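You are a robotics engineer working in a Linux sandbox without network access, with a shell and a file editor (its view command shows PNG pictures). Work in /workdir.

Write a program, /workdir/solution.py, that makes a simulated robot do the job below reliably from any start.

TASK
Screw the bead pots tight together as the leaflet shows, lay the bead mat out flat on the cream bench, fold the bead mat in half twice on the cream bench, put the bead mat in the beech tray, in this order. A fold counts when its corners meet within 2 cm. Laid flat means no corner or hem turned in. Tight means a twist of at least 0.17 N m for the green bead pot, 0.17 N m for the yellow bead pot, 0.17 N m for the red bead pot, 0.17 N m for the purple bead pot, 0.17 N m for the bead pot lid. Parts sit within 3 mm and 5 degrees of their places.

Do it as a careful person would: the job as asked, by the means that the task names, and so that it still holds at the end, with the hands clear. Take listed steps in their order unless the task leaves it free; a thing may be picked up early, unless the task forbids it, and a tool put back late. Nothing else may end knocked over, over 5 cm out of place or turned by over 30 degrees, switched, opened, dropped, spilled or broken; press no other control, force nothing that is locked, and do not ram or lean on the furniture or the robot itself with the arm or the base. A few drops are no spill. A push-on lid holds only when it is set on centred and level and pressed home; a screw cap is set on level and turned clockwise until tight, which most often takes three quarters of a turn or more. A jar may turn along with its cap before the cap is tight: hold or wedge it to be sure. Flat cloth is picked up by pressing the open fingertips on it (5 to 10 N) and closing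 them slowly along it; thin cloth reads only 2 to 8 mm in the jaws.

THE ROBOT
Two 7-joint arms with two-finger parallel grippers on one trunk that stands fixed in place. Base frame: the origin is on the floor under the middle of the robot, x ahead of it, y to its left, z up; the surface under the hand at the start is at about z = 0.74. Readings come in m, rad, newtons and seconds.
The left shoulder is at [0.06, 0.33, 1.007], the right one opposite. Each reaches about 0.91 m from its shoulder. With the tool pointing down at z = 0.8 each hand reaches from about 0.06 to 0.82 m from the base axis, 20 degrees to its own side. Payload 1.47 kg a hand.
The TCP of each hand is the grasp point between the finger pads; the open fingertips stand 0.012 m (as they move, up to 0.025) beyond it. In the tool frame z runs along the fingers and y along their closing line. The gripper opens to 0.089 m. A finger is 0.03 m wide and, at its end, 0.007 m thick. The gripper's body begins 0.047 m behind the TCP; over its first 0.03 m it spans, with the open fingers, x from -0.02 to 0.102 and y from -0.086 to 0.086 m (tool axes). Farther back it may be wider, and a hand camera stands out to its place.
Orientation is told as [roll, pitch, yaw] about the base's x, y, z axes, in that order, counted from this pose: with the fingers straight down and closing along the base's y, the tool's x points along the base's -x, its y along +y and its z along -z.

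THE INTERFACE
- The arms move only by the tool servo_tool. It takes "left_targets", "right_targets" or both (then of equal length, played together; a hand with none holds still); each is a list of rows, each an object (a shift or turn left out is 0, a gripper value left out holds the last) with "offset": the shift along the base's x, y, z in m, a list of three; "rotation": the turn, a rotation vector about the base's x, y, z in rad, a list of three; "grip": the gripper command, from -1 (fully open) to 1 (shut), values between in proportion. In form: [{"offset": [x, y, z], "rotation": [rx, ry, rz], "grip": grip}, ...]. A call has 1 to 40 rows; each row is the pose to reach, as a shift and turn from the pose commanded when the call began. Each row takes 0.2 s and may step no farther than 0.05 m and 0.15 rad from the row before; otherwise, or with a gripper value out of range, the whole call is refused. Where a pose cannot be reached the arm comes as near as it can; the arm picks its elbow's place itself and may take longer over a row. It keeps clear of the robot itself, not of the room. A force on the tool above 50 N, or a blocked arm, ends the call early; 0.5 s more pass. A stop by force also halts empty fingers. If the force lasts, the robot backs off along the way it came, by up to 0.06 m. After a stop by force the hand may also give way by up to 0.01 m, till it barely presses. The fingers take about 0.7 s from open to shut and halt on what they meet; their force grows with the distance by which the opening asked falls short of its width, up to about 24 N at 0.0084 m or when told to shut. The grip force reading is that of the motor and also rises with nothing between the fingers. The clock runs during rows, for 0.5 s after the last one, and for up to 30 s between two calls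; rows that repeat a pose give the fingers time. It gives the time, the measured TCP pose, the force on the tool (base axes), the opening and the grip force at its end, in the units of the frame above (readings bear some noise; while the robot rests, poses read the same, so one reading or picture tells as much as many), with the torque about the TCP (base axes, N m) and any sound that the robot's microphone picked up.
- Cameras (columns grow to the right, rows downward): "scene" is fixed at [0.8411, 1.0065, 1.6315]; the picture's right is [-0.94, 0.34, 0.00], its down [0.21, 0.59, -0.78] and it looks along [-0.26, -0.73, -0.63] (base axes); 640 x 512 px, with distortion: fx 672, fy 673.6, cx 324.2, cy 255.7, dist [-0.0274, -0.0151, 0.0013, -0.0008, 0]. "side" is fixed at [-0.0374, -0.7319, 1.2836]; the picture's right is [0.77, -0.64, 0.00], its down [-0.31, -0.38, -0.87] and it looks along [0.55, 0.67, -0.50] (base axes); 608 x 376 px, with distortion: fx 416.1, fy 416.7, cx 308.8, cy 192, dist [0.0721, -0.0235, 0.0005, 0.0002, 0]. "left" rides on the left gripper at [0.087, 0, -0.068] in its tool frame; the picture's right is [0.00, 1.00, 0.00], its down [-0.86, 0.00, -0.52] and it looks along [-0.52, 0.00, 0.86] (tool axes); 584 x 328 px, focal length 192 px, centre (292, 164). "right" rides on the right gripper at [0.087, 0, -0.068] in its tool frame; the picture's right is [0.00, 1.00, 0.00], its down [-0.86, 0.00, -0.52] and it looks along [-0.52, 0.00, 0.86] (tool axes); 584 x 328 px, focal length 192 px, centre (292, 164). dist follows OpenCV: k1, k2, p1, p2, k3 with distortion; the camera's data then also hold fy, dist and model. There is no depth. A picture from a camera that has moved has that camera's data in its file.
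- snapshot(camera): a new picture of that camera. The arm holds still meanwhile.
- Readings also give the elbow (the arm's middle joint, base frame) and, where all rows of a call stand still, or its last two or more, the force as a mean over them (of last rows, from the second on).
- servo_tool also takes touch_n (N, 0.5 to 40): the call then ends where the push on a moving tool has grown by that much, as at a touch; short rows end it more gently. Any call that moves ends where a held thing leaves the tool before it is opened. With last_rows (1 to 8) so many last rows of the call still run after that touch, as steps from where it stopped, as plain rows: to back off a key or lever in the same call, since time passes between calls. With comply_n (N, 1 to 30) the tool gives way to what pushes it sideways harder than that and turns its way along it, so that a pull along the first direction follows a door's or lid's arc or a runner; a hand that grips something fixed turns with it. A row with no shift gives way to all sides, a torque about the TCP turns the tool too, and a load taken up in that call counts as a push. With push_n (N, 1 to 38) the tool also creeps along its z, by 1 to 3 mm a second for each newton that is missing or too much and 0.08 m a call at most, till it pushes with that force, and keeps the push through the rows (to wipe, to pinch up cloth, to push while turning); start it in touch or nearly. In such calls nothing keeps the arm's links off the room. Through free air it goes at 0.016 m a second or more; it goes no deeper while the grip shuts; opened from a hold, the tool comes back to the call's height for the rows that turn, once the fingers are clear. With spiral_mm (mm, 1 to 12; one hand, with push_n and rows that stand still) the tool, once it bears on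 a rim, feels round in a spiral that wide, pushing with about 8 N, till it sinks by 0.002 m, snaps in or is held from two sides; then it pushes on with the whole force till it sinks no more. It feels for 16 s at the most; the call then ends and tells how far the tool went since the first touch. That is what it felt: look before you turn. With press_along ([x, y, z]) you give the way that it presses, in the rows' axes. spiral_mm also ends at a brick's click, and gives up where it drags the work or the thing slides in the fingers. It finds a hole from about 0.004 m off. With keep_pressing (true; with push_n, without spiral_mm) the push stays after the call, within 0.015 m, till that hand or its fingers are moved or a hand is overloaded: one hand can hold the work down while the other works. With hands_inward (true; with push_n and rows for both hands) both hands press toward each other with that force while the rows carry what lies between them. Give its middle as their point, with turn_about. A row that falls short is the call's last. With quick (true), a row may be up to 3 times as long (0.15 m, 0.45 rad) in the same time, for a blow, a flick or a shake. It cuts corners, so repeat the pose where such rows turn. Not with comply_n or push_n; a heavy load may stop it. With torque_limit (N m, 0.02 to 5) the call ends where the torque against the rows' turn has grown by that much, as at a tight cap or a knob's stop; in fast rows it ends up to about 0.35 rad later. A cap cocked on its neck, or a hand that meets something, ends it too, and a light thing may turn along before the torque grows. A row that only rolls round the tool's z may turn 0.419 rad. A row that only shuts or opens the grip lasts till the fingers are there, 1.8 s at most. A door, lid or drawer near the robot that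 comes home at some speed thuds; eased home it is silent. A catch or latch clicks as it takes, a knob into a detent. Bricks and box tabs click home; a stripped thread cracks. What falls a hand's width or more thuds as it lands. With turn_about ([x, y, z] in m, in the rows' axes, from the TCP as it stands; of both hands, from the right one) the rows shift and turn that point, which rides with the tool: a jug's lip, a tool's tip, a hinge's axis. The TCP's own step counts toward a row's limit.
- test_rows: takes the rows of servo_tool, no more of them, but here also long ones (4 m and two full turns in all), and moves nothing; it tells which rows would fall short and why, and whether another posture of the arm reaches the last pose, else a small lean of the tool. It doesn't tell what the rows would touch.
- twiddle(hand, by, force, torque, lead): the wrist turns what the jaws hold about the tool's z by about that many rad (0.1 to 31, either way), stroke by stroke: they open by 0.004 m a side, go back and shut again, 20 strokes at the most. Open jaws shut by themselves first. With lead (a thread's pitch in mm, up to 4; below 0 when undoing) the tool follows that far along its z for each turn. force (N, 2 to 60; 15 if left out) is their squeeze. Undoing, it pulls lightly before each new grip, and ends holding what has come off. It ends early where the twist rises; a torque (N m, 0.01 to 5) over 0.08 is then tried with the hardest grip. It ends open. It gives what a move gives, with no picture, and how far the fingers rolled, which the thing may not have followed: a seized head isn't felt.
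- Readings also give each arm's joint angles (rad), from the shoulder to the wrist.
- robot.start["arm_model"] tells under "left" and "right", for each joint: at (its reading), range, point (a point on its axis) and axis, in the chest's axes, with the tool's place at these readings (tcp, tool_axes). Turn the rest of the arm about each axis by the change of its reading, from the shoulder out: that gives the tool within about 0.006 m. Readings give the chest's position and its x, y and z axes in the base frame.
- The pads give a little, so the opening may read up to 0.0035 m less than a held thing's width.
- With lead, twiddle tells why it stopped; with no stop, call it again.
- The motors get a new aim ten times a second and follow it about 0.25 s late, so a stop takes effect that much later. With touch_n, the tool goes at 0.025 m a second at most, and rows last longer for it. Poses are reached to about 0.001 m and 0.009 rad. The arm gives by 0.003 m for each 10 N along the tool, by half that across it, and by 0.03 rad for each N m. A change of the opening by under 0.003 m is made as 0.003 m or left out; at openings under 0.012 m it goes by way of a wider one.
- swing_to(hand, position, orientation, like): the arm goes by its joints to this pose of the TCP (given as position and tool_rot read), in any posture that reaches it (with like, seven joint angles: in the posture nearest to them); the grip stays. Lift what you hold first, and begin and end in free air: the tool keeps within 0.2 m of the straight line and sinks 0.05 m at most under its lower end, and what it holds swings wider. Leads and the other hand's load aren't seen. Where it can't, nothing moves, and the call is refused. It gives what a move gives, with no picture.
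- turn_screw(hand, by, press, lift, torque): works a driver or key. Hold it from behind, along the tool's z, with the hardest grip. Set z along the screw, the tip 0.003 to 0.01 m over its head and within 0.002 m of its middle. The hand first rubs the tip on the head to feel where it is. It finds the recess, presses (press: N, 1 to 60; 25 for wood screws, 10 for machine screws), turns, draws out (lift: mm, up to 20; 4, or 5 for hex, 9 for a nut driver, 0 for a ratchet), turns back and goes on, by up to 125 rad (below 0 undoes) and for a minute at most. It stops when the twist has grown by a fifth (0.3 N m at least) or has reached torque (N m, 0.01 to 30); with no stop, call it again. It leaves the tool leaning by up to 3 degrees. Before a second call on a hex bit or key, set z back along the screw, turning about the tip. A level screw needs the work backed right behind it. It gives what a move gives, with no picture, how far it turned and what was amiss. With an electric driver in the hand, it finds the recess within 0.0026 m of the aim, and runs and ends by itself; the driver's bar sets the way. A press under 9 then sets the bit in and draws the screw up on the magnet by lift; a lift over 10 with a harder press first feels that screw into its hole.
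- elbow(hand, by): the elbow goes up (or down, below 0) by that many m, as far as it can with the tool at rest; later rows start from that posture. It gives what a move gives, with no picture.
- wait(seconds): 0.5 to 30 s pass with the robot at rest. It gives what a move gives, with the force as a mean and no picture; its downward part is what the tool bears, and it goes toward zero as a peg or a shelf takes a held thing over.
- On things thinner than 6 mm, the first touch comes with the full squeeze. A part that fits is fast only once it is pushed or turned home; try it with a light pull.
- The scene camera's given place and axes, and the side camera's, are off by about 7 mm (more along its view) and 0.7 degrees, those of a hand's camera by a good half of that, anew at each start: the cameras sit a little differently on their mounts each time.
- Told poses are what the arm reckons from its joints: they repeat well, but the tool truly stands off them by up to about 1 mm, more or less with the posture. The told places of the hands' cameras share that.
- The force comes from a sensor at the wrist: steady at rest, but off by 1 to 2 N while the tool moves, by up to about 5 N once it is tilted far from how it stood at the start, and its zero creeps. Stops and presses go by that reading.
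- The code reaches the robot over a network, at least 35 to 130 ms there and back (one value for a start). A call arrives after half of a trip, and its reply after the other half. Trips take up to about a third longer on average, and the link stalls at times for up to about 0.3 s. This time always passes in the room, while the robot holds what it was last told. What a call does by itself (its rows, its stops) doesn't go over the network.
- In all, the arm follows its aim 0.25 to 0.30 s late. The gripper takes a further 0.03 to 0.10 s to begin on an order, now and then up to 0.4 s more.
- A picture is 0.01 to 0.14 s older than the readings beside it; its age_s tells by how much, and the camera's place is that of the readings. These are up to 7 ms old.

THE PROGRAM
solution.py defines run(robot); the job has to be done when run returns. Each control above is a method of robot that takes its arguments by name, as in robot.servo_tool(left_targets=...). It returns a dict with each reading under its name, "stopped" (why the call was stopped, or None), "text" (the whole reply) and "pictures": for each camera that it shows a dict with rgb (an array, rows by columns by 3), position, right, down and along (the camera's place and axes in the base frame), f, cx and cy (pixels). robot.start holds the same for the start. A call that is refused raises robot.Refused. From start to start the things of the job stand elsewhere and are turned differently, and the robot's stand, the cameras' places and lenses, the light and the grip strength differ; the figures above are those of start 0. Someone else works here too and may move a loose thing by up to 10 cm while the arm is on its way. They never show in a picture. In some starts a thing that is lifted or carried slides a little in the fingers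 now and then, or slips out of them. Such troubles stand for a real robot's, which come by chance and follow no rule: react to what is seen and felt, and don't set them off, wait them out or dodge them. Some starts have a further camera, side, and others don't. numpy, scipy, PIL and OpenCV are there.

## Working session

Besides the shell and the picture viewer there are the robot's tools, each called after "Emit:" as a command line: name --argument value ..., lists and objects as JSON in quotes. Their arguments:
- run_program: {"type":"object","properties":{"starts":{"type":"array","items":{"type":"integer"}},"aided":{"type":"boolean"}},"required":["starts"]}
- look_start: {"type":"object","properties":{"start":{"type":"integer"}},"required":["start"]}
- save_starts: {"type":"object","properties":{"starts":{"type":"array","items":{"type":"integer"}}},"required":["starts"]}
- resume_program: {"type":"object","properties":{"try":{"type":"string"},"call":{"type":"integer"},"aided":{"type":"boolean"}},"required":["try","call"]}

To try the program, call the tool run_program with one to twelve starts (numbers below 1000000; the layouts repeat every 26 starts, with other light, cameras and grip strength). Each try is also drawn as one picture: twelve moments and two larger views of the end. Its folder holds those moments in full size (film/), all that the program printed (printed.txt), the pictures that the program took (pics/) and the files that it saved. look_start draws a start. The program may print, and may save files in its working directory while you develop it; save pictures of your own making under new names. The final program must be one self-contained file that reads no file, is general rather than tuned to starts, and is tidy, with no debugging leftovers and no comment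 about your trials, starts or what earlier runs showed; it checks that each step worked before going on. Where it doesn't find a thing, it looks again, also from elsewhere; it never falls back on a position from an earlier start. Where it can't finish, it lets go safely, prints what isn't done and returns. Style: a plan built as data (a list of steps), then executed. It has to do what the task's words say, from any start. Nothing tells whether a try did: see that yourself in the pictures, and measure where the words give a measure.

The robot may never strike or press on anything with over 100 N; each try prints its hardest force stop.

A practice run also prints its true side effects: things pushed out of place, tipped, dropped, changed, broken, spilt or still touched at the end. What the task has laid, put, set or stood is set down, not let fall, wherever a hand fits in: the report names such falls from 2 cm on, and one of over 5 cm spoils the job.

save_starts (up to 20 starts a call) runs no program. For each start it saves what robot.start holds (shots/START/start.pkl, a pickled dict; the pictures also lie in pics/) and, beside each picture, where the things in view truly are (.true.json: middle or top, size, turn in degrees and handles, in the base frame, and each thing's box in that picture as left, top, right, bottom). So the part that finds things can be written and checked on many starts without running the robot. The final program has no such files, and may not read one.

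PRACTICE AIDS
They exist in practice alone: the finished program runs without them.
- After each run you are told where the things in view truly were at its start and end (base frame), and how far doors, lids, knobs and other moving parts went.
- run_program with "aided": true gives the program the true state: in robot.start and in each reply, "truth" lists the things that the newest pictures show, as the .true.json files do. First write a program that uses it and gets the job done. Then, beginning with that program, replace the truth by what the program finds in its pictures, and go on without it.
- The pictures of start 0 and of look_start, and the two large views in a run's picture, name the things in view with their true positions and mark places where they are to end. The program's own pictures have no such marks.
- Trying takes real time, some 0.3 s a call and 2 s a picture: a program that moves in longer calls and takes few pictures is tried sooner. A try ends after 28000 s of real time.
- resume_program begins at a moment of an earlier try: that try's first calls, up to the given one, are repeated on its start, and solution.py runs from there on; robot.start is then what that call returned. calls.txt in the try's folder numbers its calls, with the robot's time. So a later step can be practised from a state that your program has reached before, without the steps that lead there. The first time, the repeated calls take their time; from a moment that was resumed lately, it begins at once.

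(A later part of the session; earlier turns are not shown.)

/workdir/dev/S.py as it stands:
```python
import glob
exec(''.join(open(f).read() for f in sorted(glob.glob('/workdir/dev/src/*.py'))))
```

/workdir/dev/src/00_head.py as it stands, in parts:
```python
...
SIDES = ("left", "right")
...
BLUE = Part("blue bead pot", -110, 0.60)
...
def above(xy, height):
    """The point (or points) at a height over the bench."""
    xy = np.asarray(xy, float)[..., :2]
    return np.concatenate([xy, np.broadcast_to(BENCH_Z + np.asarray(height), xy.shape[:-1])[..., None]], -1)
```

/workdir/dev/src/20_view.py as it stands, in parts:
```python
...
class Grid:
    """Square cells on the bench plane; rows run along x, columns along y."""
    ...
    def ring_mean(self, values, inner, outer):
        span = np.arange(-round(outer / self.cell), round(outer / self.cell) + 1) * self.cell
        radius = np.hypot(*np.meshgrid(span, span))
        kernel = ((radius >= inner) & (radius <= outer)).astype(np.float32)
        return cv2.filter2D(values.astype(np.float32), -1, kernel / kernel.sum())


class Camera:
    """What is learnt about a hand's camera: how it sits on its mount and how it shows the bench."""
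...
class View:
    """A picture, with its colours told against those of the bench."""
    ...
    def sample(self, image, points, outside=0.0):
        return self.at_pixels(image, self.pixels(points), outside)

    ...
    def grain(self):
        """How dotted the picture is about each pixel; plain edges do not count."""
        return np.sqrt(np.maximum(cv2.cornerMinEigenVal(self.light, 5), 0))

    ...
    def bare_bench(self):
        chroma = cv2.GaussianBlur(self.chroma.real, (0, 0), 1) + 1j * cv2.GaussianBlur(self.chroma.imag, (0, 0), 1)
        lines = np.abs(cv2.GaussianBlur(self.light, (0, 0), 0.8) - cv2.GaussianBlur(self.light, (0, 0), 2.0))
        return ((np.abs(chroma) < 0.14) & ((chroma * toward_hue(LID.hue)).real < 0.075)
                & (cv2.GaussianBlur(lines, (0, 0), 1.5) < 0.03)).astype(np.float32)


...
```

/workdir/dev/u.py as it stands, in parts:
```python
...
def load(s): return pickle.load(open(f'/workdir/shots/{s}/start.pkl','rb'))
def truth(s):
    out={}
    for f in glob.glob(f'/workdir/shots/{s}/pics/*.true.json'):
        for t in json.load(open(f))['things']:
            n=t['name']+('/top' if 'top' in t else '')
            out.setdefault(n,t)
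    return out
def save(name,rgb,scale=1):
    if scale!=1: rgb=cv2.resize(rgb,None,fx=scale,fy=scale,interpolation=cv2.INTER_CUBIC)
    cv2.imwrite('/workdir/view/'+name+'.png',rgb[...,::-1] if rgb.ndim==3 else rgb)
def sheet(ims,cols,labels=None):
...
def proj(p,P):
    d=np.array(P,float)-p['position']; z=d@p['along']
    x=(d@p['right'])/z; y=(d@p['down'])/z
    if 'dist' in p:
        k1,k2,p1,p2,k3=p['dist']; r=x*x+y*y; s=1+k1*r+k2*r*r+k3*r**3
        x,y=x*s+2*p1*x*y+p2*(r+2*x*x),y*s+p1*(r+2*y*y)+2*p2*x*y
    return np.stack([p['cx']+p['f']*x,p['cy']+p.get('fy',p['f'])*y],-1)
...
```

View /workdir/start0/pics/000_scene.png

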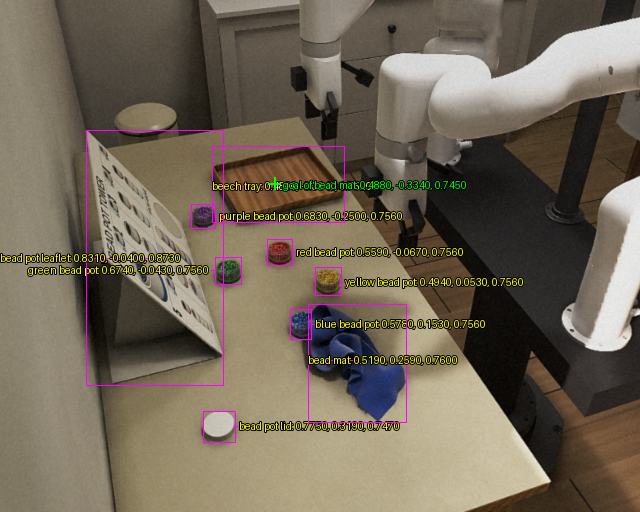

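```bash
cd /workdir/dev && python t1.py; cat ../shots/0/pics/000_scene.true.json | head -c 3500
```

```text
0 bench[ -7 -15] leaf[9 3]4 tray[ 2 -3]0 198(0.72) 16(0.59) 1(0.64) 4(0.75) 12(0.78) 4(1.00) n=31 [200.1, 1.2, 1.2, 1.5, 1.2, 5.0] 3.8s
   res [0.38 0.65 1.17] [[3.0, -0.0, 5.6, -0.4, -2.8, -9.1], [3.4, 0.9, 7.4, 3.3, 5.6, -7.7]]
2 bench[-7  0] leaf[-15  86]-2? tray[-1  6]0 6(0.91) 2(0.80) 2(0.87) 7(0.86) 1(0.84) 478(0.52) n=29 [1.1, 1.1, 2.3, 1.4, 1.2, 478.3] 4.2s
   res [0.39 0.62 1.69] [[0.5, -1.0, 5.5, -11.8, -8.5, 9.2], [-4.6, -1.5, -7.1, -5.4, 3.3, -7.3]]
5 bench[-2  5] leaf[-18 -25]-4? tray[1 3]0 6(0.87) 9(0.76) 16(0.75) 2(0.84) 1(0.81) 5(0.81) n=29 [1.4, 1.6, 1.7, 1.3, 0.9, 4.2] 3.9s
   res [0.27 0.53 0.81] [[-4.3, -2.3, 2.5, -3.1, 2.8, 2.8], [-1.8, 0.5, 3.5, -9.3, -5.3, 0.4]]
9 bench[-2 -5] leaf[-4  1]-2 tray[-1  1]1 3(0.84) 4(0.70) 5(0.70) 6(0.68) 1(0.81) 1(0.96) n=42 [0.6, 0.6, 0.8, 0.4, 0.3, 2.2] 4.1s
   res [0.35 0.67 0.92] [[5.0, 8.7, 6.9, 2.7, -3.3, 10.3], [-3.3, 1.5, 5.3, -1.8, -0.2, -4.2]]
12 bench[-2  5] leaf[-2  7]-2? tray[-2 -4]0 5(0.91) 7(0.83) 5(0.74) 4(0.82) 23(0.58) 5(0.82) n=26 [0.9, 0.6, 2.4, 0.9, 1.5, 2.8] 4.5s
   res [0.2  0.36 0.45] [[-2.5, 2.5, 7.2, -9.5, -1.6, -0.5], [4.3, -0.4, 0.5, -1.4, -2.0, -5.4]]
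18 bench[  3 -15] leaf[ 3 -1]0 tray[1 1]1 2(0.81) 3(0.57) 1(0.75) 2(0.81) 4(0.78) 432(0.60) n=27 [3.3, 0.2, 3.9, 1.5, 1.0, 449.6] 3.5s
   res [0.31 0.77 4.16] [[-0.2, -4.8, -6.4, -2.0, 5.3, 2.0], [-1.2, 1.3, 1.4, 3.3, 1.5, -2.8]]
{"time_s": 0.0, "things": [{"name": "blue bead pot", "centre": [0.578, 0.153, 0.756], "size": [0.05, 0.05, 0.031], "yaw": 87.0, "tilt": 0, "foot_top_z": [0.74, 0.771], "box": [290, 309, 311, 339]}, {"name": "green bead pot", "centre": [0.674, -0.043, 0.756], "size": [0.05, 0.05, 0.031], "yaw": 127.0, "tilt": 0, "foot_top_z": [0.74, 0.771], "box": [215, 257, 241, 284]}, {"name": "yellow bead pot", "centre": [0.494, 0.053, 0.756], "size": [0.05, 0.05, 0.031], "yaw": -48.0, "tilt": 0, "foot_top_z": [0.74, 0.771], "box": [315, 267, 341, 295]}, {"name": "red bead pot", "centre": [0.559, -0.067, 0.756], "size": [0.05, 0.05, 0.031], "yaw": -78.0, "tilt": 0, "foot_top_z": [0.74, 0.771], "box": [267, 239, 292, 265]}, {"name": "purple bead pot", "centre": [0.683, -0.25, 0.756], "size": [0.05, 0.05, 0.031], "yaw": 137.0, "tilt": 0, "foot_top_z": [0.74, 0.771], "box": [191, 204, 215, 228]}, {"name": "bead pot lid", "centre": [0.775, 0.319, 0.747], "size": [0.05, 0.05, 0.013], "yaw": 41.0, "tilt": 0, "foot_top_z": [0.74, 0.753], "box": [203, 411, 235, 442]}, {"name": "bead mat", "centre": [0.519, 0.259, 0.76], "corners": [[0.531, 0.153, 0.782], [0.58, 0.183, 0.789], [0.529, 0.393, 0.741], [0.452, 0.329, 0.742]], "top_z": 0.805, "own_corners": [[0.529, 0.393, 0.741], [0.552, 0.29, 0.741], [0.532, 0.222, 0.785], [0.523, 0.31, 0.795]], "lies_open": 0.25, "box": [308, 304, 406, 422]}, {"name": "cream bench", "top": [0.637, -0.04, 0.74], "size": [1.22, 0.6], "yaw": -90.0}, {"name": "beech tray", "top": [0.488, -0.334, 0.745], "size": [0.22, 0.25], "yaw": -86.0},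 {"name": "beech tray", "centre": [0.488, -0.334, 0.752], "size": [0.23, 0.26, 0.025], "yaw": -86.0, "tilt": 0, "foot_top_z": [0.74, 0.765], "box": [212, 146, 344, 222]}, {"name": "bead pot leaflet", "centre": [0.831, -0.04, 0.873], "size": [0.42, 0.193, 0.265], "yaw": -90.0, "tilt": 0, "foot_top_z": [0.74, 1.005], "box": [86, 130, 223, 385]}]}
```

```bash
cd /workdir/dev && cat > lay.py <<'E'
from u import *
import math
ims=[]
K=260
for s in range(26):
    t=truth(s); b=np.array(t['cream bench/top']['top'][:2])
    im=np.full((200,330,3),40,np.uint8)
    P=lambda p:(int(165-(p[1]-b[1])*K),int(195-(p[0]-.22)*K))
    def box(c,sx,sy,yaw,col):
        R=np.array([[math.cos(yaw),-math.sin(yaw)],[math.sin(yaw),math.cos(yaw)]])
        cv2.fillPoly(im,[np.array([P(np.array(c[:2])+R@[i*sx/2,j*sy/2]) for i,j in((1,1),(1,-1),(-1,-1),(-1,1))])],col)
    box(b,.6,1.22,0,(200,195,160))
    if 'bead pot leaflet' in t:
        l=t['bead pot leaflet']; box(l['centre'],.42,.193,math.radians(l['yaw']),(250,250,250))
    if 'beech tray' in t:
        l=t['beech tray']; box(l['centre'],.23,.26,math.radians(l['yaw']),(160,100,40))
    m=t['bead mat']; cv2.fillPoly(im,[cv2.convexHull(np.array([P(c) for c in m['corners']+m['own_corners']]))],(40,50,130))
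    for n,c in (('blue bead pot',(0,120,255)),('green bead pot',(0,160,0)),('yellow bead pot',(255,220,0)),('red bead pot',(220,0,0)),('purple bead pot',(150,0,200)),('bead pot lid',(90,90,90))):
        if n in t: cv2.circle(im,P(t[n]['centre']),int(.025*K),c,-1)
    for sy in(.33,-.33): cv2.circle(im,P((.06,sy)),int(.72*K),(255,0,0),1)
    ims.append(im)
save('s',sheet(ims,4,[f"{s} x0={truth(s)['cream bench/top']['top'][0]-.3:.2f} yc={truth(s)['cream bench/top']['top'][1]:.2f}" for s in range(26)]))
E
python lay.py
```

```text
(no output)
```

View /workdir/view/s.png

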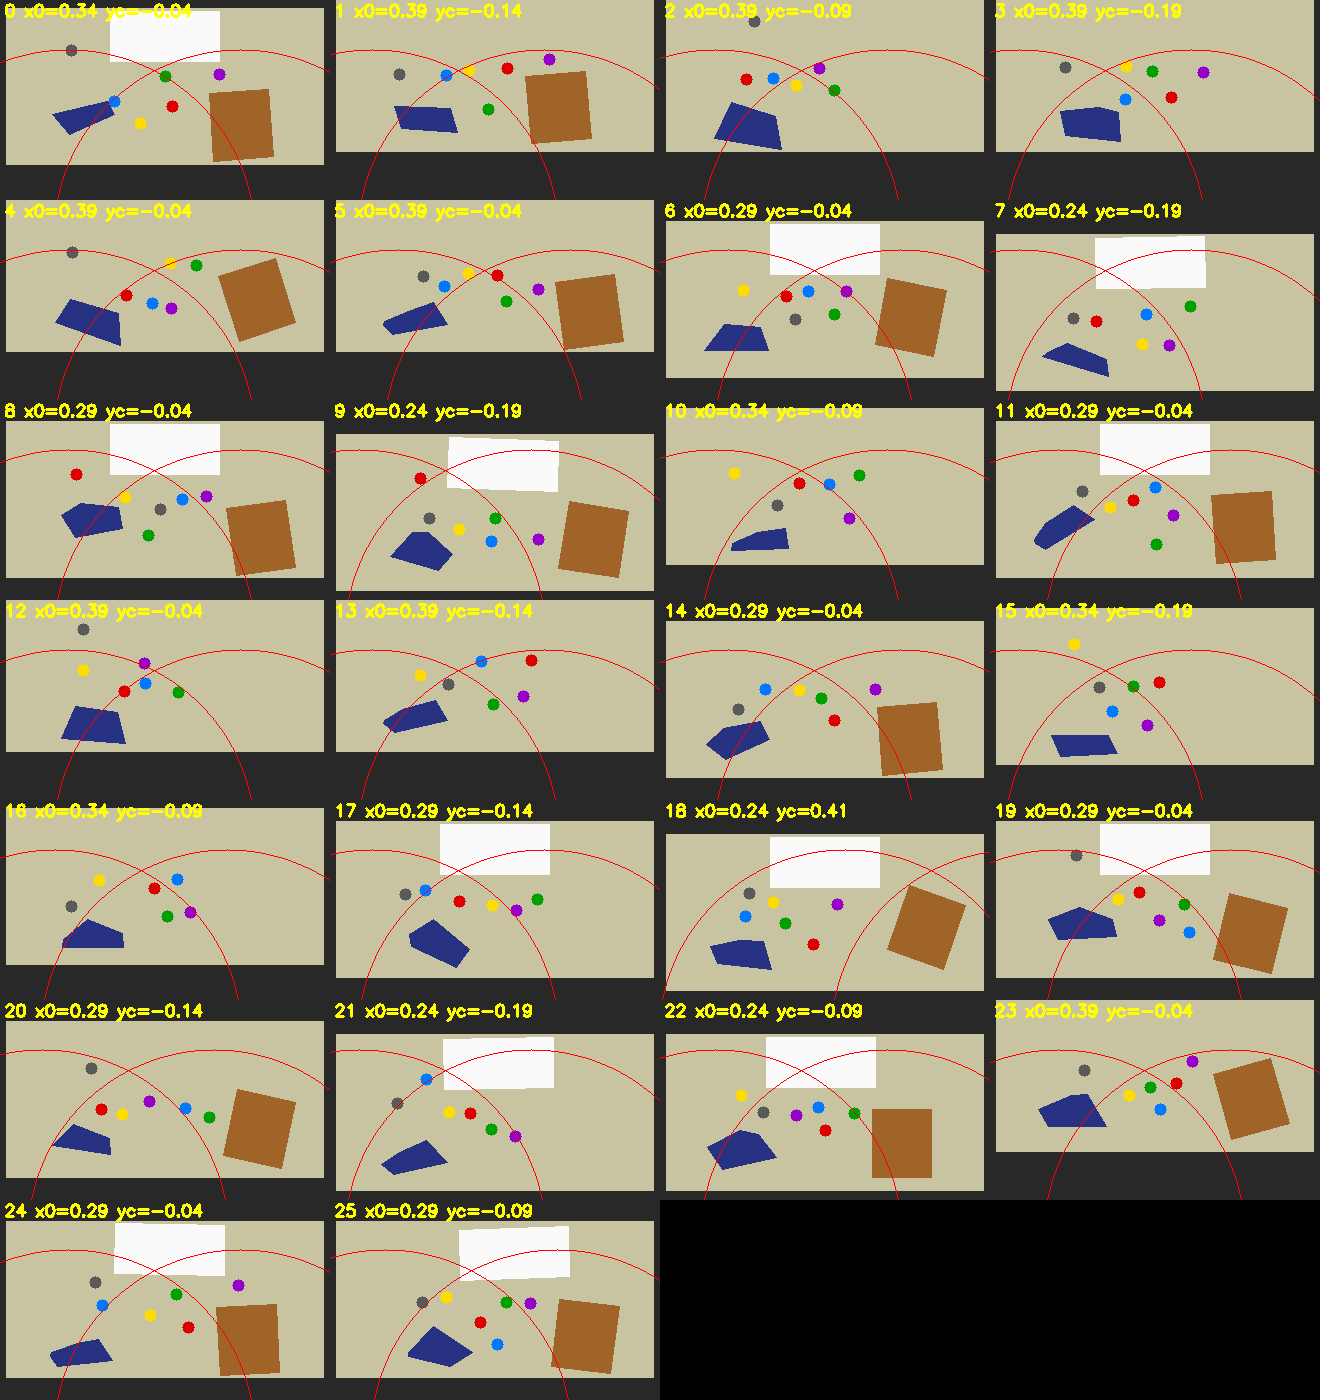

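```bash
cd /workdir/dev && cat > t2.py <<'E'
from u import *
from S import *
ims=[]
for s,n in((0,'blue bead pot'),(5,'blue bead pot'),(2,'bead pot lid'),(18,'bead pot lid'),(12,'bead pot lid')):
    V=pickle.load(open(f'../runs/022_start{s}/survey.pkl','rb')); t=truth(s)
    for c,p in V:
        u=proj(p,t[n]['centre'])
        if not(0<u[0]<584 and 0<u[1]<328): ims.append(np.zeros((150,150,3),np.uint8)); continue
        ims.append(cv2.resize(cv2.getRectSubPix(p['rgb'],(60,60),tuple(map(float,u))),(150,150),interpolation=cv2.INTER_CUBIC))
save('s',sheet(ims,8))
E
python t2.py
```

```text
(no output)
```

View /workdir/view/s.png

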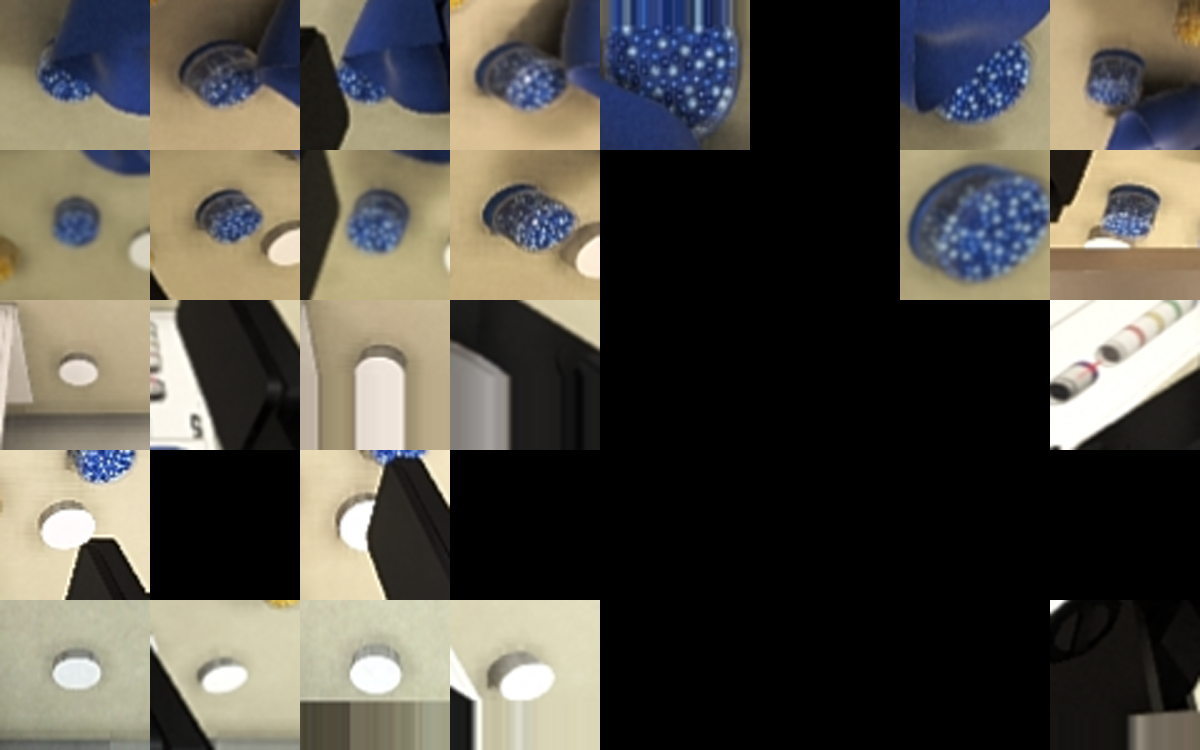

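```bash
cd /workdir/dev && cat > t3.py <<'E'
from u import *
from S import *
ims=[]
for s in(2,18,0):
    V=pickle.load(open(f'../runs/022_start{s}/survey.pkl','rb')); t=truth(s)
    cams={h:Camera() for h in SIDES}; views=[View(p,cams[c]) for c,p in V]
    for k in (0,1,2,3):
        v=views[k]; rgb=V[k][1]['rgb'].copy(); m=v.bare_bench()>0
        rgb[~m]=rgb[~m]*[1,.6,.6]
        ims.append(cv2.resize(rgb,None,fx=.62,fy=.62,interpolation=cv2.INTER_AREA))
save('s',sheet(ims,4))
E
python t3.py
```

```text
(no output)
```

View /workdir/view/s.png

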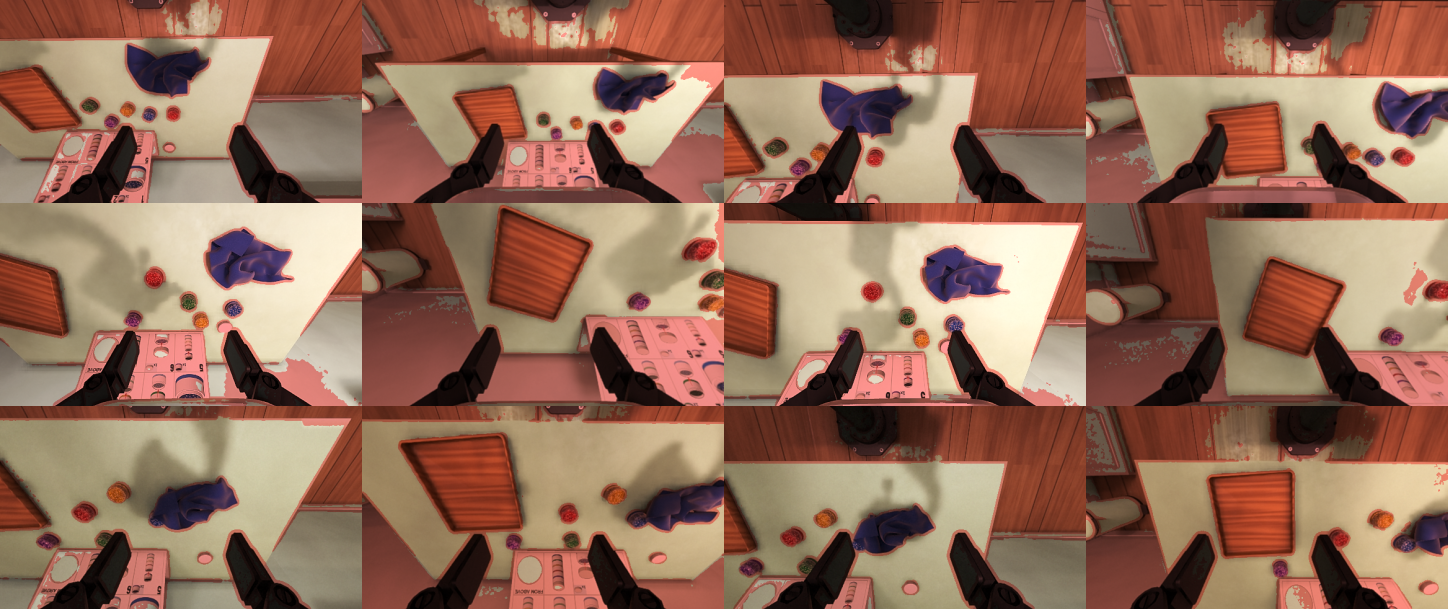

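```bash
cd /workdir/dev && cat > t4.py <<'E'
from u import *
from S import *
def stat(V,s):
    t=truth(s); cams={h:Camera() for h in SIDES}; views=[View(p,cams[c]) for c,p in V]
    b=np.array(t['blue bead pot']['centre'][:2]); m=np.array(t['bead mat']['centre'][:2])
    g=Grid(np.minimum(b,m)-.15,np.maximum(b,m)+.15,.003); o=[]
    for v in views:
        pts=above(g.points,.022); seen=g.ring_mean(v.sample(v.clear,pts),0,.025)>.95
        tint=g.ring_mean(v.sample(v.tint(BLUE.hue,BLUE.strength),pts),0,.018)
        gr=g.ring_mean(np.minimum(v.sample(v.grain(),pts),.06),0,.013)
        near=np.linalg.norm(g.points-b,axis=-1)<.006; far=(np.linalg.norm(g.points-b,axis=-1)>.05)&(tint>.6)&seen
        o.append((f"{gr[near].max()*1000:.0f}" if seen[near].all() else '-')+'/'+(f"{gr[far].max()*1000:.0f}" if far.any() else '-'))
    print(s,' '.join(o))
for s in (0,2,5,9,12,18): stat(pickle.load(open(f'../runs/022_start{s}/survey.pkl','rb')),s)
for s in range(0,40): 
    p=load(s)['pictures']; stat([(h,p[h]) for h in SIDES],s)
E
python t4.py | paste -sd'|' | fold -w 200
```

```text
0 60/56 60/58 -/60 -/52 -/52 -/- 60/48 -/60|2 60/58 -/60 -/57 60/57 -/51 -/18 60/51 -/60|5 60/60 60/60 60/55 60/52 -/52 -/- 60/42 60/60|9 60/58 60/60 60/60 60/- 60/60 60/- 60/53 60/60|12 60/58 60/60 -
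/60 60/60 -/60 -/- -/59 -/60|18 60/58 -/- -/59 -/- -/60 -/- -/- -/-|0 60/56 60/58|1 60/55 60/60|2 60/58 -/60|3 60/52 60/58|4 60/60 60/56|5 60/60 60/60|6 60/48 60/57|7 60/52 60/58|8 60/59 60/60|9 60/58
 60/60|10 60/55 60/60|11 60/60 60/57|12 60/58 60/60|13 -/56 60/60|14 60/55 60/60|15 60/59 60/59|16 60/57 60/60|17 60/57 60/49|18 60/58 -/-|19 60/59 60/59|20 60/60 60/60|21 60/50 60/59|22 60/51 60/59|2
3 60/59 60/57|24 60/58 60/58|25 60/58 60/60|26 60/59 60/59|27 60/60 60/60|28 60/56 -/60|29 60/54 60/58|30 60/59 60/60|31 60/60 -/60|32 60/56 60/60|33 60/53 60/53|34 60/60 60/60|35 60/58 60/60|36 60/59
 60/57|37 60/59 60/57|38 60/56 60/60|39 40/60 60/60
```

```bash
cd /workdir/dev && cat > t4.py <<'E'
from u import *
from S import *
def dots(rgb):
    g=cv2.GaussianBlur(rgb[...,1].astype(np.float32),(0,0),.6)
    lev=np.percentile(g,85)
    lines=[np.ones((1,7),np.uint8),np.ones((7,1),np.uint8),np.eye(7,dtype=np.uint8),np.eye(7,dtype=np.uint8)[::-1].copy()]
    op=np.max([cv2.morphologyEx(g,cv2.MORPH_OPEN,k) for k in lines],0)
    return (g-op)/lev, g/lev
def stat(V,s):
    t=truth(s); cams={h:Camera() for h in SIDES}; views=[View(p,cams[c]) for c,p in V]
    b=np.array(t['blue bead pot']['centre'][:2]); m=np.array(t['bead mat']['centre'][:2])
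    g=Grid(np.minimum(b,m)-.15,np.maximum(b,m)+.15,.002); o=[]
    for v,(c,p) in zip(views,V):
        pts=above(g.points,.022); seen=g.ring_mean(v.sample(v.clear,pts),0,.025)>.95
        tint=g.ring_mean(v.sample(v.tint(BLUE.hue,BLUE.strength),pts),0,.018)
        d,l=dots(p['rgb'])
        gr=g.ring_mean(v.sample(d,pts),0,.015)
        near=np.linalg.norm(g.points-b,axis=-1)<.006; far=(np.linalg.norm(g.points-b,axis=-1)>.05)&(tint>.6)&seen
        o.append((f"{gr[near].max()*1000:.0f}" if seen[near].all() else '-')+'/'+(f"{gr[far].max()*1000:.0f}" if far.any() else '-'))
    print(s,':',' '.join(o))
for s in (0,2,5,9,12,18): stat(pickle.load(open(f'../runs/022_start{s}/survey.pkl','rb')),s)
for s in range(0,40): 
    p=load(s)['pictures']; stat([(h,p[h]) for h in SIDES],s)
E
python t4.py | paste -sd'|' | fold -w 200
```

```text
0 : 19/9 26/17 -/13 -/7 -/7 -/- 55/4 -/25|2 : 25/8 -/11 -/9 24/23 -/11 -/1 68/7 -/18|5 : 12/5 38/27 20/5 75/13 -/5 -/- 51/2 25/21|9 : 70/5 48/14 62/7 59/- 50/6 51/- 50/4 32/9|12 : 41/5 31/14 -/13 35/2
9 -/6 -/- -/5 -/52|18 : 48/11 -/- -/10 -/- -/38 -/- -/- -/-|0 : 19/9 26/17|1 : 16/5 37/12|2 : 25/8 -/11|3 : 19/4 22/8|4 : 59/7 51/22|5 : 12/5 38/27|6 : 24/2 43/10|7 : 33/7 32/10|8 : 21/8 27/20|9 : 70/
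5 48/14|10 : 44/4 18/10|11 : 31/6 18/13|12 : 41/5 31/14|13 : -/6 36/17|14 : 59/6 41/22|15 : 9/4 24/6|16 : 21/2 25/10|17 : 44/6 9/8|18 : 48/11 -/-|19 : 30/5 53/13|20 : 38/3 27/12|21 : 3/3 59/18|22 : 19
/4 45/15|23 : 27/9 16/11|24 : 27/5 44/8|25 : 37/7 48/9|26 : 6/12 14/16|27 : 39/7 4/3|28 : 42/9 -/13|29 : 27/9 31/9|30 : 16/5 27/19|31 : 45/11 -/18|32 : 41/4 20/22|33 : 47/7 39/6|34 : 31/9 39/15|35 : 4
8/4 51/14|36 : 37/6 33/6|37 : 26/12 36/27|38 : 38/11 23/15|39 : 8/11 25/41
```

```bash
cd /workdir/runs && ls; for r in 004* 005* 006* 007*; do echo == $r; grep -v '^ ' $r/printed.txt | cut -c1-190 | head -24; done
```

```text
003_start5
004_start11
005_start11
006_start22
007_start5
008_start5
009_start22
010_start22
011_start22
012_start22
013_start22
014_start22
015_start22
016_start22
017_start22
018_start22
019_start22
020_start22
021_start22
022_start0
022_start12
022_start18
022_start2
022_start5
022_start9
== 004_start11
over t=2.0 wall=1 right p=[0.4137, -0.0464, 0.8296] rot=[-0.004, 0.002, -0.002] F=[0.3, 0.2, 0.0] T=[-0.03, 0.03, 0.0] open=0.07 ff=0.0 stopped=None pics=[]
at t=3.6 wall=2 right p=[0.4121, -0.0456, 0.772] rot=[0.007, 0.0, 0.0] F=[0.0, -0.1, 0.0] T=[0.01, 0.0, 0.01] open=0.07 ff=0.1 stopped=None pics=[]
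shut t=5.3 wall=3 right p=[0.4121, -0.0456, 0.7722] rot=[0.007, 0.0, 0.0] F=[-0.1, 0.2, 0.0] T=[-0.02, -0.01, 0.0] open=0.0496 ff=27.8 stopped=None pics=[]
up t=6.5 wall=5 right p=[0.4136, -0.0461, 0.8195] rot=[0.0, 0.002, 0.0] F=[-0.1, 0.2, -0.6] T=[-0.03, -0.01, 0.0] open=0.0496 ff=27.8 stopped=None pics=[]
over blue t=9.2 wall=9 right p=[0.6339, -0.0405, 0.8203] rot=[-0.002, -0.007, 0.002] F=[0.1, 0.1, -0.6] T=[-0.01, 0.02, 0.0] open=0.0496 ff=27.7 stopped=None pics=[]
over blue t=10.3 wall=9 right p=[0.6338, -0.0416, 0.8107] rot=[0.002, 0.002, 0.002] F=[0.3, -0.1, -0.5] T=[0.01, 0.03, 0.0] open=0.0496 ff=28.0 stopped=None pics=[]
touch t=12.2 wall=12 right p=[0.6347, -0.0405, 0.801] rot=[0.002, 0.002, 0.002] F=[0.0, -0.1, 0.3] T=[0.02, 0.01, -0.01] open=0.0496 ff=28.2 stopped=stopped in row 6 (right hand): the force 
turn t=13.7 wall=15 right p=[0.6363, -0.0401, 0.8006] rot=[0.005, -0.002, -0.595] F=[-2.9, -0.8, 14.4] T=[-0.01, 0.01, 0.02] open=0.0496 ff=27.2 stopped=None pics=[]
turn t=15.3 wall=18 right p=[0.6371, -0.0399, 0.8003] rot=[0.007, 0.002, -1.195] F=[0.5, 1.7, 13.0] T=[-0.2, 0.1, 0.03] open=0.0496 ff=27.8 stopped=None pics=[]
turn t=16.9 wall=21 right p=[0.6378, -0.0397, 0.7997] rot=[0.005, 0.011, -1.797] F=[-1.3, 0.6, 15.6] T=[0.05, 0.08, 0.02] open=0.0496 ff=27.8 stopped=None pics=[]
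turn t=18.4 wall=24 right p=[0.6382, -0.0402, 0.7994] rot=[0.007, 0.012, -2.396] F=[1.3, -0.6, 15.0] T=[-0.03, 0.1, 0.03] open=0.0496 ff=28.1 stopped=None pics=[]
turn t=19.9 wall=27 right p=[0.6385, -0.0408, 0.7992] rot=[0.002, 0.016, -2.999] F=[1.1, -0.1, 15.0] T=[-0.08, 0.11, 0.04] open=0.0496 ff=27.9 stopped=None pics=[]
turn t=21.4 wall=31 right p=[0.6385, -0.0415, 0.7985] rot=[0.0, 0.012, 2.686] F=[0.8, -1.1, 14.1] T=[-0.27, 0.02, 0.04] open=0.0496 ff=28.2 stopped=None pics=[]
turn t=22.8 wall=35 right p=[0.638, -0.0418, 0.7983] rot=[-0.005, 0.009, 2.084] F=[1.1, -1.2, 14.3] T=[-0.27, 0.23, 0.03] open=0.0496 ff=27.9 stopped=None pics=[]
turn t=24.3 wall=39 right p=[0.6372, -0.0423, 0.798] rot=[-0.007, 0.0, 1.484] F=[0.2, -1.2, 14.8] T=[-0.05, 0.35, 0.03] open=0.0496 ff=27.9 stopped=None pics=[]
turn t=25.8 wall=42 right p=[0.637, -0.0419, 0.7976] rot=[-0.004, -0.004, 0.88] F=[-2.1, -1.8, 13.8] T=[0.04, 0.06, 0.03] open=0.0496 ff=27.6 stopped=None pics=[]
time_s: 25.8
left_position: [0.3495, 0.3496, 0.9998]
left_tool_rot: [0.0, -0.002, 0.0]
left_ft_force: [0.2, 0.1, -0.1]
left_ft_torque: [-0.03, 0.03, 0.0]
left_opening: 0.0888
left_finger_force: 0.0
left_joint angles: [0.958, -0.956, -0.73, 2.475, -0.578, 1.492, -2.609]
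== 005_start11
start t=25.8 wall=0 right p=[0.6372, -0.0419, 0.7978] rot=[-0.004, -0.003, 0.88] F=[-2.1, -1.8, 13.8] T=[0.04, 0.06, 0.03] open=0.0496 ff=27.7 stopped=None pics=[]
open t=27.6 wall=1 right p=[0.6372, -0.042, 0.7978] rot=[-0.004, -0.003, 0.88] F=[0.2, 0.0, -0.1] T=[-0.01, 0.03, 0.0] open=0.0696 ff=0.0 stopped=None pics=[]
back t=29.8 wall=3 right p=[0.6343, -0.0416, 0.7878] rot=[0.0, 0.002, -2.196] F=[0.2, -0.1, 0.0] T=[0.01, 0.03, -0.01] open=0.0696 ff=0.0 stopped=None pics=[]
back t=31.0 wall=4 right p=[0.6377, -0.0404, 0.7962] rot=[0.0, 0.002, -2.201] F=[0.2, 0.3, 0.0] T=[-0.04, 0.03, -0.01] open=0.0696 ff=0.0 stopped=None pics=[]
shut t=32.7 wall=5 right p=[0.6376, -0.0404, 0.7962] rot=[0.0, 0.0, -2.203] F=[0.1, 0.3, 0.0] T=[-0.03, 0.02, -0.01] open=0.0496 ff=28.0 stopped=None pics=[]
turn t=33.9 wall=8 right p=[0.6412, -0.0393, 0.7961] rot=[0.001, 0.009, -2.499] F=[-1.7, -1.5, 15.6] T=[-0.03, 0.05, 0.03] open=0.0496 ff=27.9 stopped=None pics=[]
turn t=35.2 wall=10 right p=[0.6414, -0.0393, 0.7959] rot=[0.002, 0.009, -2.796] F=[-5.3, -2.5, 20.8] T=[-0.1, 0.15, 0.04] open=0.0496 ff=27.8 stopped=None pics=[]
turn t=36.4 wall=12 right p=[0.643, -0.0384, 0.7957] rot=[-0.003, 0.016, -3.094] F=[-0.3, -0.3, 18.0] T=[-0.13, -0.03, 0.13] open=0.0496 ff=27.9 stopped=None pics=[]
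turn t=37.6 wall=14 right p=[0.6433, -0.0386, 0.7949] rot=[-0.008, 0.016, 2.887] F=[1.2, 0.0, 19.7] T=[-0.17, 0.05, 0.15] open=0.0491 ff=27.8 stopped=None pics=[]
turn t=38.9 wall=16 right p=[0.6436, -0.0392, 0.7945] rot=[-0.012, 0.014, 2.587] F=[0.8, -1.2, 20.3] T=[-0.2, 0.02, 0.16] open=0.0491 ff=27.8 stopped=None pics=[]
turn t=40.1 wall=18 right p=[0.6431, -0.0399, 0.794] rot=[-0.012, 0.007, 2.286] F=[-0.8, -1.6, 20.4] T=[-0.31, 0.15, 0.14] open=0.0491 ff=27.8 stopped=None pics=[]
turn t=41.3 wall=20 right p=[0.6429, -0.0407, 0.7935] rot=[-0.014, 0.003, 1.99] F=[-1.0, -2.8, 20.6] T=[-0.07, 0.24, 0.16] open=0.0496 ff=27.8 stopped=None pics=[]
turn t=42.5 wall=22 right p=[0.6418, -0.0404, 0.7931] rot=[-0.012, 0.002, 1.688] F=[-2.7, -2.2, 18.1] T=[-0.09, 0.17, 0.12] open=0.0496 ff=27.5 stopped=None pics=[]
turn t=43.8 wall=24 right p=[0.6419, -0.0401, 0.7929] rot=[-0.012, -0.007, 1.391] F=[0.1, -1.2, 18.4] T=[-0.09, 0.19, 0.15] open=0.0496 ff=28.4 stopped=None pics=[]
turn t=45.0 wall=26 right p=[0.6426, -0.0394, 0.7929] rot=[-0.008, -0.011, 1.089] F=[-1.0, -1.2, 19.5] T=[-0.03, 0.21, 0.17] open=0.0496 ff=27.8 stopped=None pics=[]
turn t=46.2 wall=28 right p=[0.6421, -0.0394, 0.7929] rot=[-0.007, -0.014, 0.793] F=[-0.9, -1.3, 19.2] T=[0.03, 0.19, 0.16] open=0.0496 ff=27.7 stopped=None pics=[]
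turn t=47.5 wall=30 right p=[0.6418, -0.039, 0.7927] rot=[-0.003, -0.019, 0.492] F=[0.7, 0.3, 17.8] T=[0.02, 0.1, 0.13] open=0.0496 ff=27.9 stopped=None pics=[]
time_s: 47.5
left_position: [0.3494, 0.3497, 0.9998]
left_tool_rot: [0.0, -0.002, 0.0]
left_ft_force: [0.0, 0.4, 0.0]
left_ft_torque: [-0.06, 0.0, 0.0]
left_opening: 0.0888
left_finger_force: 0.0
== 006_start22
over t=2.4 wall=2 left p=[0.3975, 0.3414, 0.8305] rot=[0.0, 0.0, 0.0] F=[0.1, 0.0, 0.2] T=[-0.01, 0.01, 0.0] open=0.0499 ff=0.0 stopped=None pics=[]
low t=4.0 wall=5 left p=[0.3984, 0.3419, 0.7743] rot=[0.0, -0.002, 0.0] F=[0.1, 0.0, 0.1] T=[-0.01, 0.0, 0.0] open=0.0499 ff=0.0 stopped=None pics=[]
touch t=5.6 wall=7 left p=[0.3992, 0.3415, 0.7648] rot=[-0.002, -0.003, 0.0] F=[-0.2, 0.1, 2.5] T=[-0.07, -0.02, -0.01] open=0.0499 ff=0.2 stopped=stopped in row 5 (left hand): the force on 
pinch t=11.5 wall=21 left p=[0.3997, 0.3413, 0.7664] rot=[-0.005, 0.003, -0.002] F=[-0.9, 0.6, 6.3] T=[-0.05, -0.01, -0.01] open=0.0023 ff=26.2 stopped=None pics=[]
lift t=13.2 wall=25 left p=[0.3973, 0.3415, 0.8297] rot=[0.003, 0.002, -0.001] F=[-0.3, 0.1, -0.3] T=[-0.03, -0.04, -0.01] open=0.0023 ff=25.6 stopped=None pics=[]
lift t=15.5 wall=31 left p=[0.3717, 0.2699, 1.0005] rot=[0.004, -0.003, 0.005] F=[-0.1, 0.1, -0.4] T=[-0.02, -0.01, -0.02] open=0.0023 ff=25.4 stopped=None pics=[]
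lift t=18.1 wall=36 left p=[0.3736, 0.2699, 1.1994] rot=[-0.002, 0.002, -0.003] F=[0.0, 0.1, -0.3] T=[-0.02, -0.01, 0.0] open=0.0023 ff=26.0 stopped=None pics=[]
wait t=20.9 wall=43 left p=[0.3735, 0.2698, 1.1992] rot=[0.0, 0.0, -0.003] F=[-0.1, -0.1, -0.4] T=[0.01, -0.03, 0.0] open=0.0023 ff=26.2 stopped=None pics=[]
look t=23.9 wall=50 right p=[0.3686, -0.1007, 0.9601] rot=[0.157, -0.75, 1.188] F=[-0.3, 0.1, -0.2] T=[-0.01, -0.05, -0.03] open=0.0888 ff=0.0 stopped=None pics=[]
lift t=25.4 wall=55 left p=[0.3728, 0.2704, 1.2799] rot=[-0.002, 0.0, -0.003] F=[-0.1, 0.0, -0.5] T=[0.0, -0.04, 0.0] open=0.0023 ff=26.6 stopped=None pics=[]
== 007_start5
at t=8.6 p=[0.5782, -0.0859, 0.7671] rot=[0.0, 0.001, 2.002] F=[0.0, 0.0, -0.2] T=[0.0, 0.01, 0.01] o=0.0701 ff=0.0 
shut t=10.4 p=[0.5782, -0.086, 0.7672] rot=[-0.002, 0.001, 2.002] F=[-0.3, -0.1, -0.2] T=[0.01, -0.02, 0.02] o=0.0499 ff=22.5 
up t=11.4 p=[0.578, -0.0857, 0.7733] rot=[0.0, 0.001, 2.002] F=[-0.1, -0.1, -0.8] T=[0.01, -0.03, 0.0] o=0.0496 ff=22.9 
up t=12.4 p=[0.5775, -0.0862, 0.7781] rot=[0.0, 0.001, 2.002] F=[0.1, 0.3, -0.5] T=[-0.06, 0.01, 0.01] o=0.0496 ff=22.8 
up t=13.6 p=[0.5786, -0.0862, 0.7881] rot=[0.0, 0.0, 2.002] F=[0.3, 0.1, -1.0] T=[-0.02, 0.04, 0.0] o=0.0496 ff=22.1 
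up t=14.8 p=[0.5781, -0.0859, 0.7996] rot=[0.0, 0.0, 1.993] F=[0.1, 0.1, -1.0] T=[0.0, 0.03, 0.0] o=0.0496 ff=22.5 
up t=16.2 p=[0.5775, -0.0863, 0.8123] rot=[0.0, 0.002, 2.0] F=[0.4, -0.1, -1.3] T=[0.0, 0.06, 0.01] o=0.0496 ff=22.6 
over blue t=22.4 p=[0.6379, 0.1532, 0.8028] rot=[0.0, -0.002, -1.285] F=[0.6, 0.0, -0.2] T=[-0.03, 0.08, 0.01] o=0.0 ff=19.0 
touch t=24.3 p=[0.6386, 0.153, 0.7961] rot=[0.0, -0.002, -1.286] F=[0.2, 0.4, 0.5] T=[-0.04, 0.04, 0.0] o=0.0 ff=18.8 stopped in row 6 (left hand): the force on the tool changed by as much a
turn t=28.1 p=[0.6404, 0.1526, 0.7957] rot=[-0.002, -0.004, 0.497] F=[1.3, -0.7, 6.9] T=[-0.08, 0.11, -0.02] o=0.0 ff=16.8 
ease t=29.4 p=[0.6385, 0.153, 0.7957] rot=[0.0, -0.002, 0.499] F=[0.9, -0.3, 2.8] T=[0.02, -0.02, -0.01] o=0.0 ff=17.1 
open t=30.8 p=[0.6381, 0.1531, 0.7936] rot=[-0.002, 0.004, 0.499] F=[0.2, -0.1, -0.3] T=[0.01, 0.04, 0.01] o=0.0639 ff=0.0 
back t=33.2 p=[0.6382, 0.1527, 0.794] rot=[0.001, -0.002, -2.174] F=[0.2, 0.2, 0.0] T=[-0.03, 0.03, 0.01] o=0.0639 ff=0.0 
shut t=34.4 p=[0.6385, 0.1528, 0.7961] rot=[-0.001, 0.002, -2.184] F=[-0.8, 0.0, 3.2] T=[0.01, 0.07, 0.0] o=0.0 ff=17.9 
turn15 t=35.9 p=[0.6416, 0.1505, 0.7962] rot=[0.009, 0.006, -2.557] F=[0.2, 0.1, 0.4] T=[0.0, 0.08, 0.0] o=0.0 ff=18.8 stopped in row 3 (left hand): the held thing left the tool; the command
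turn15 t=37.2 p=[0.646, 0.149, 0.796] rot=[0.014, 0.012, -2.957] F=[0.7, -0.8, 12.6] T=[-0.1, 0.22, 0.05] o=0.0 ff=16.8 
turn15 t=38.5 p=[0.6466, 0.15, 0.7961] rot=[0.012, 0.014, 2.925] F=[0.9, -0.4, 15.6] T=[0.11, 0.22, 0.09] o=0.0 ff=17.2 
turn15 t=39.9 p=[0.6454, 0.1484, 0.796] rot=[0.004, 0.015, 2.525] F=[-1.7, -1.3, 15.1] T=[0.11, 0.27, 0.12] o=0.0 ff=17.5 
press25 t=41.4 p=[0.6456, 0.1484, 0.7958] rot=[0.005, 0.012, 2.526] F=[-7.5, -0.4, 25.9] T=[0.21, 0.54, 0.11] o=0.0 ff=17.1 
turn25 t=42.9 p=[0.6484, 0.1488, 0.7959] rot=[-0.004, 0.014, 2.231] F=[-2.3, 0.1, 24.5] T=[0.26, 0.35, 0.17] o=0.0 ff=16.5 
press32 t=44.4 p=[0.6485, 0.1487, 0.7957] rot=[-0.002, 0.009, 2.229] F=[-6.3, 1.1, 32.3] T=[0.42, 0.46, 0.15] o=0.0 ff=17.2 
turn32 t=45.9 p=[0.6492, 0.1477, 0.7957] rot=[-0.012, 0.011, 1.935] F=[-5.3, 0.0, 31.7] T=[0.4, 0.34, 0.23] o=0.0 ff=16.7 
press38 t=47.4 p=[0.6492, 0.1476, 0.7957] rot=[-0.014, 0.01, 1.934] F=[-8.0, 0.8, 39.0] T=[0.51, 0.41, 0.21] o=0.0 ff=17.5 
turn38 t=48.8 p=[0.6518, 0.1473, 0.7959] rot=[-0.022, 0.005, 1.637] F=[-3.3, -0.2, 36.2] T=[0.28, 0.18, 0.32] o=0.0 ff=17.0 
```

```bash
cd /workdir/runs && grep -rhoi ".\{60\}out of reach.\{120\}" */printed.txt */calls.txt | head -3; grep -h "" 022_start9/calls.txt | cut -c1-200 | head -5; grep -B1 -A12 -i "side effect" 021_start22/printed.txt | head -30; python - <<'E'
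import sys; sys.path.insert(0,'/workdir/dev')
from u import *
for s in (9,18):
    r=load(s); print(s,r['left_joint angles'],r['right_joint angles'],r['left_position'],r['right_position'])
E
```

```text
1 5.1 s servo_tool
2 11.1 s servo_tool
3 12.6 s servo_tool
4 12.7 s snapshot
5 12.8 s snapshot
9 [0.463, 0.052, 0.152, 1.916, -0.009, 1.175, -2.52] [-1.105, -0.724, 0.696, 2.211, 0.442, 1.531, 2.58] [0.4605, 0.0489, 0.9892] [0.3897, -0.3654, 1.0623]
18 [-1.014, -0.328, 0.407, 2.187, 0.138, 1.26, 2.471] [0.489, 0.26, 0.311, 1.571, -0.08, 1.325, -2.33] [0.3929, 0.5326, 1.0216] [0.4607, 0.0467, 1.0223]
```

```bash
cd /workdir/runs && grep -rih "reach" */printed.txt | cut -c1-330 | sort | uniq | head -8
```

```text
left hand out of reach, approached as far as the arm can: row 1 (row 1: joint 4 at its end (1 is at the shoulder); short by 0.039 m and 0.105 rad)
```

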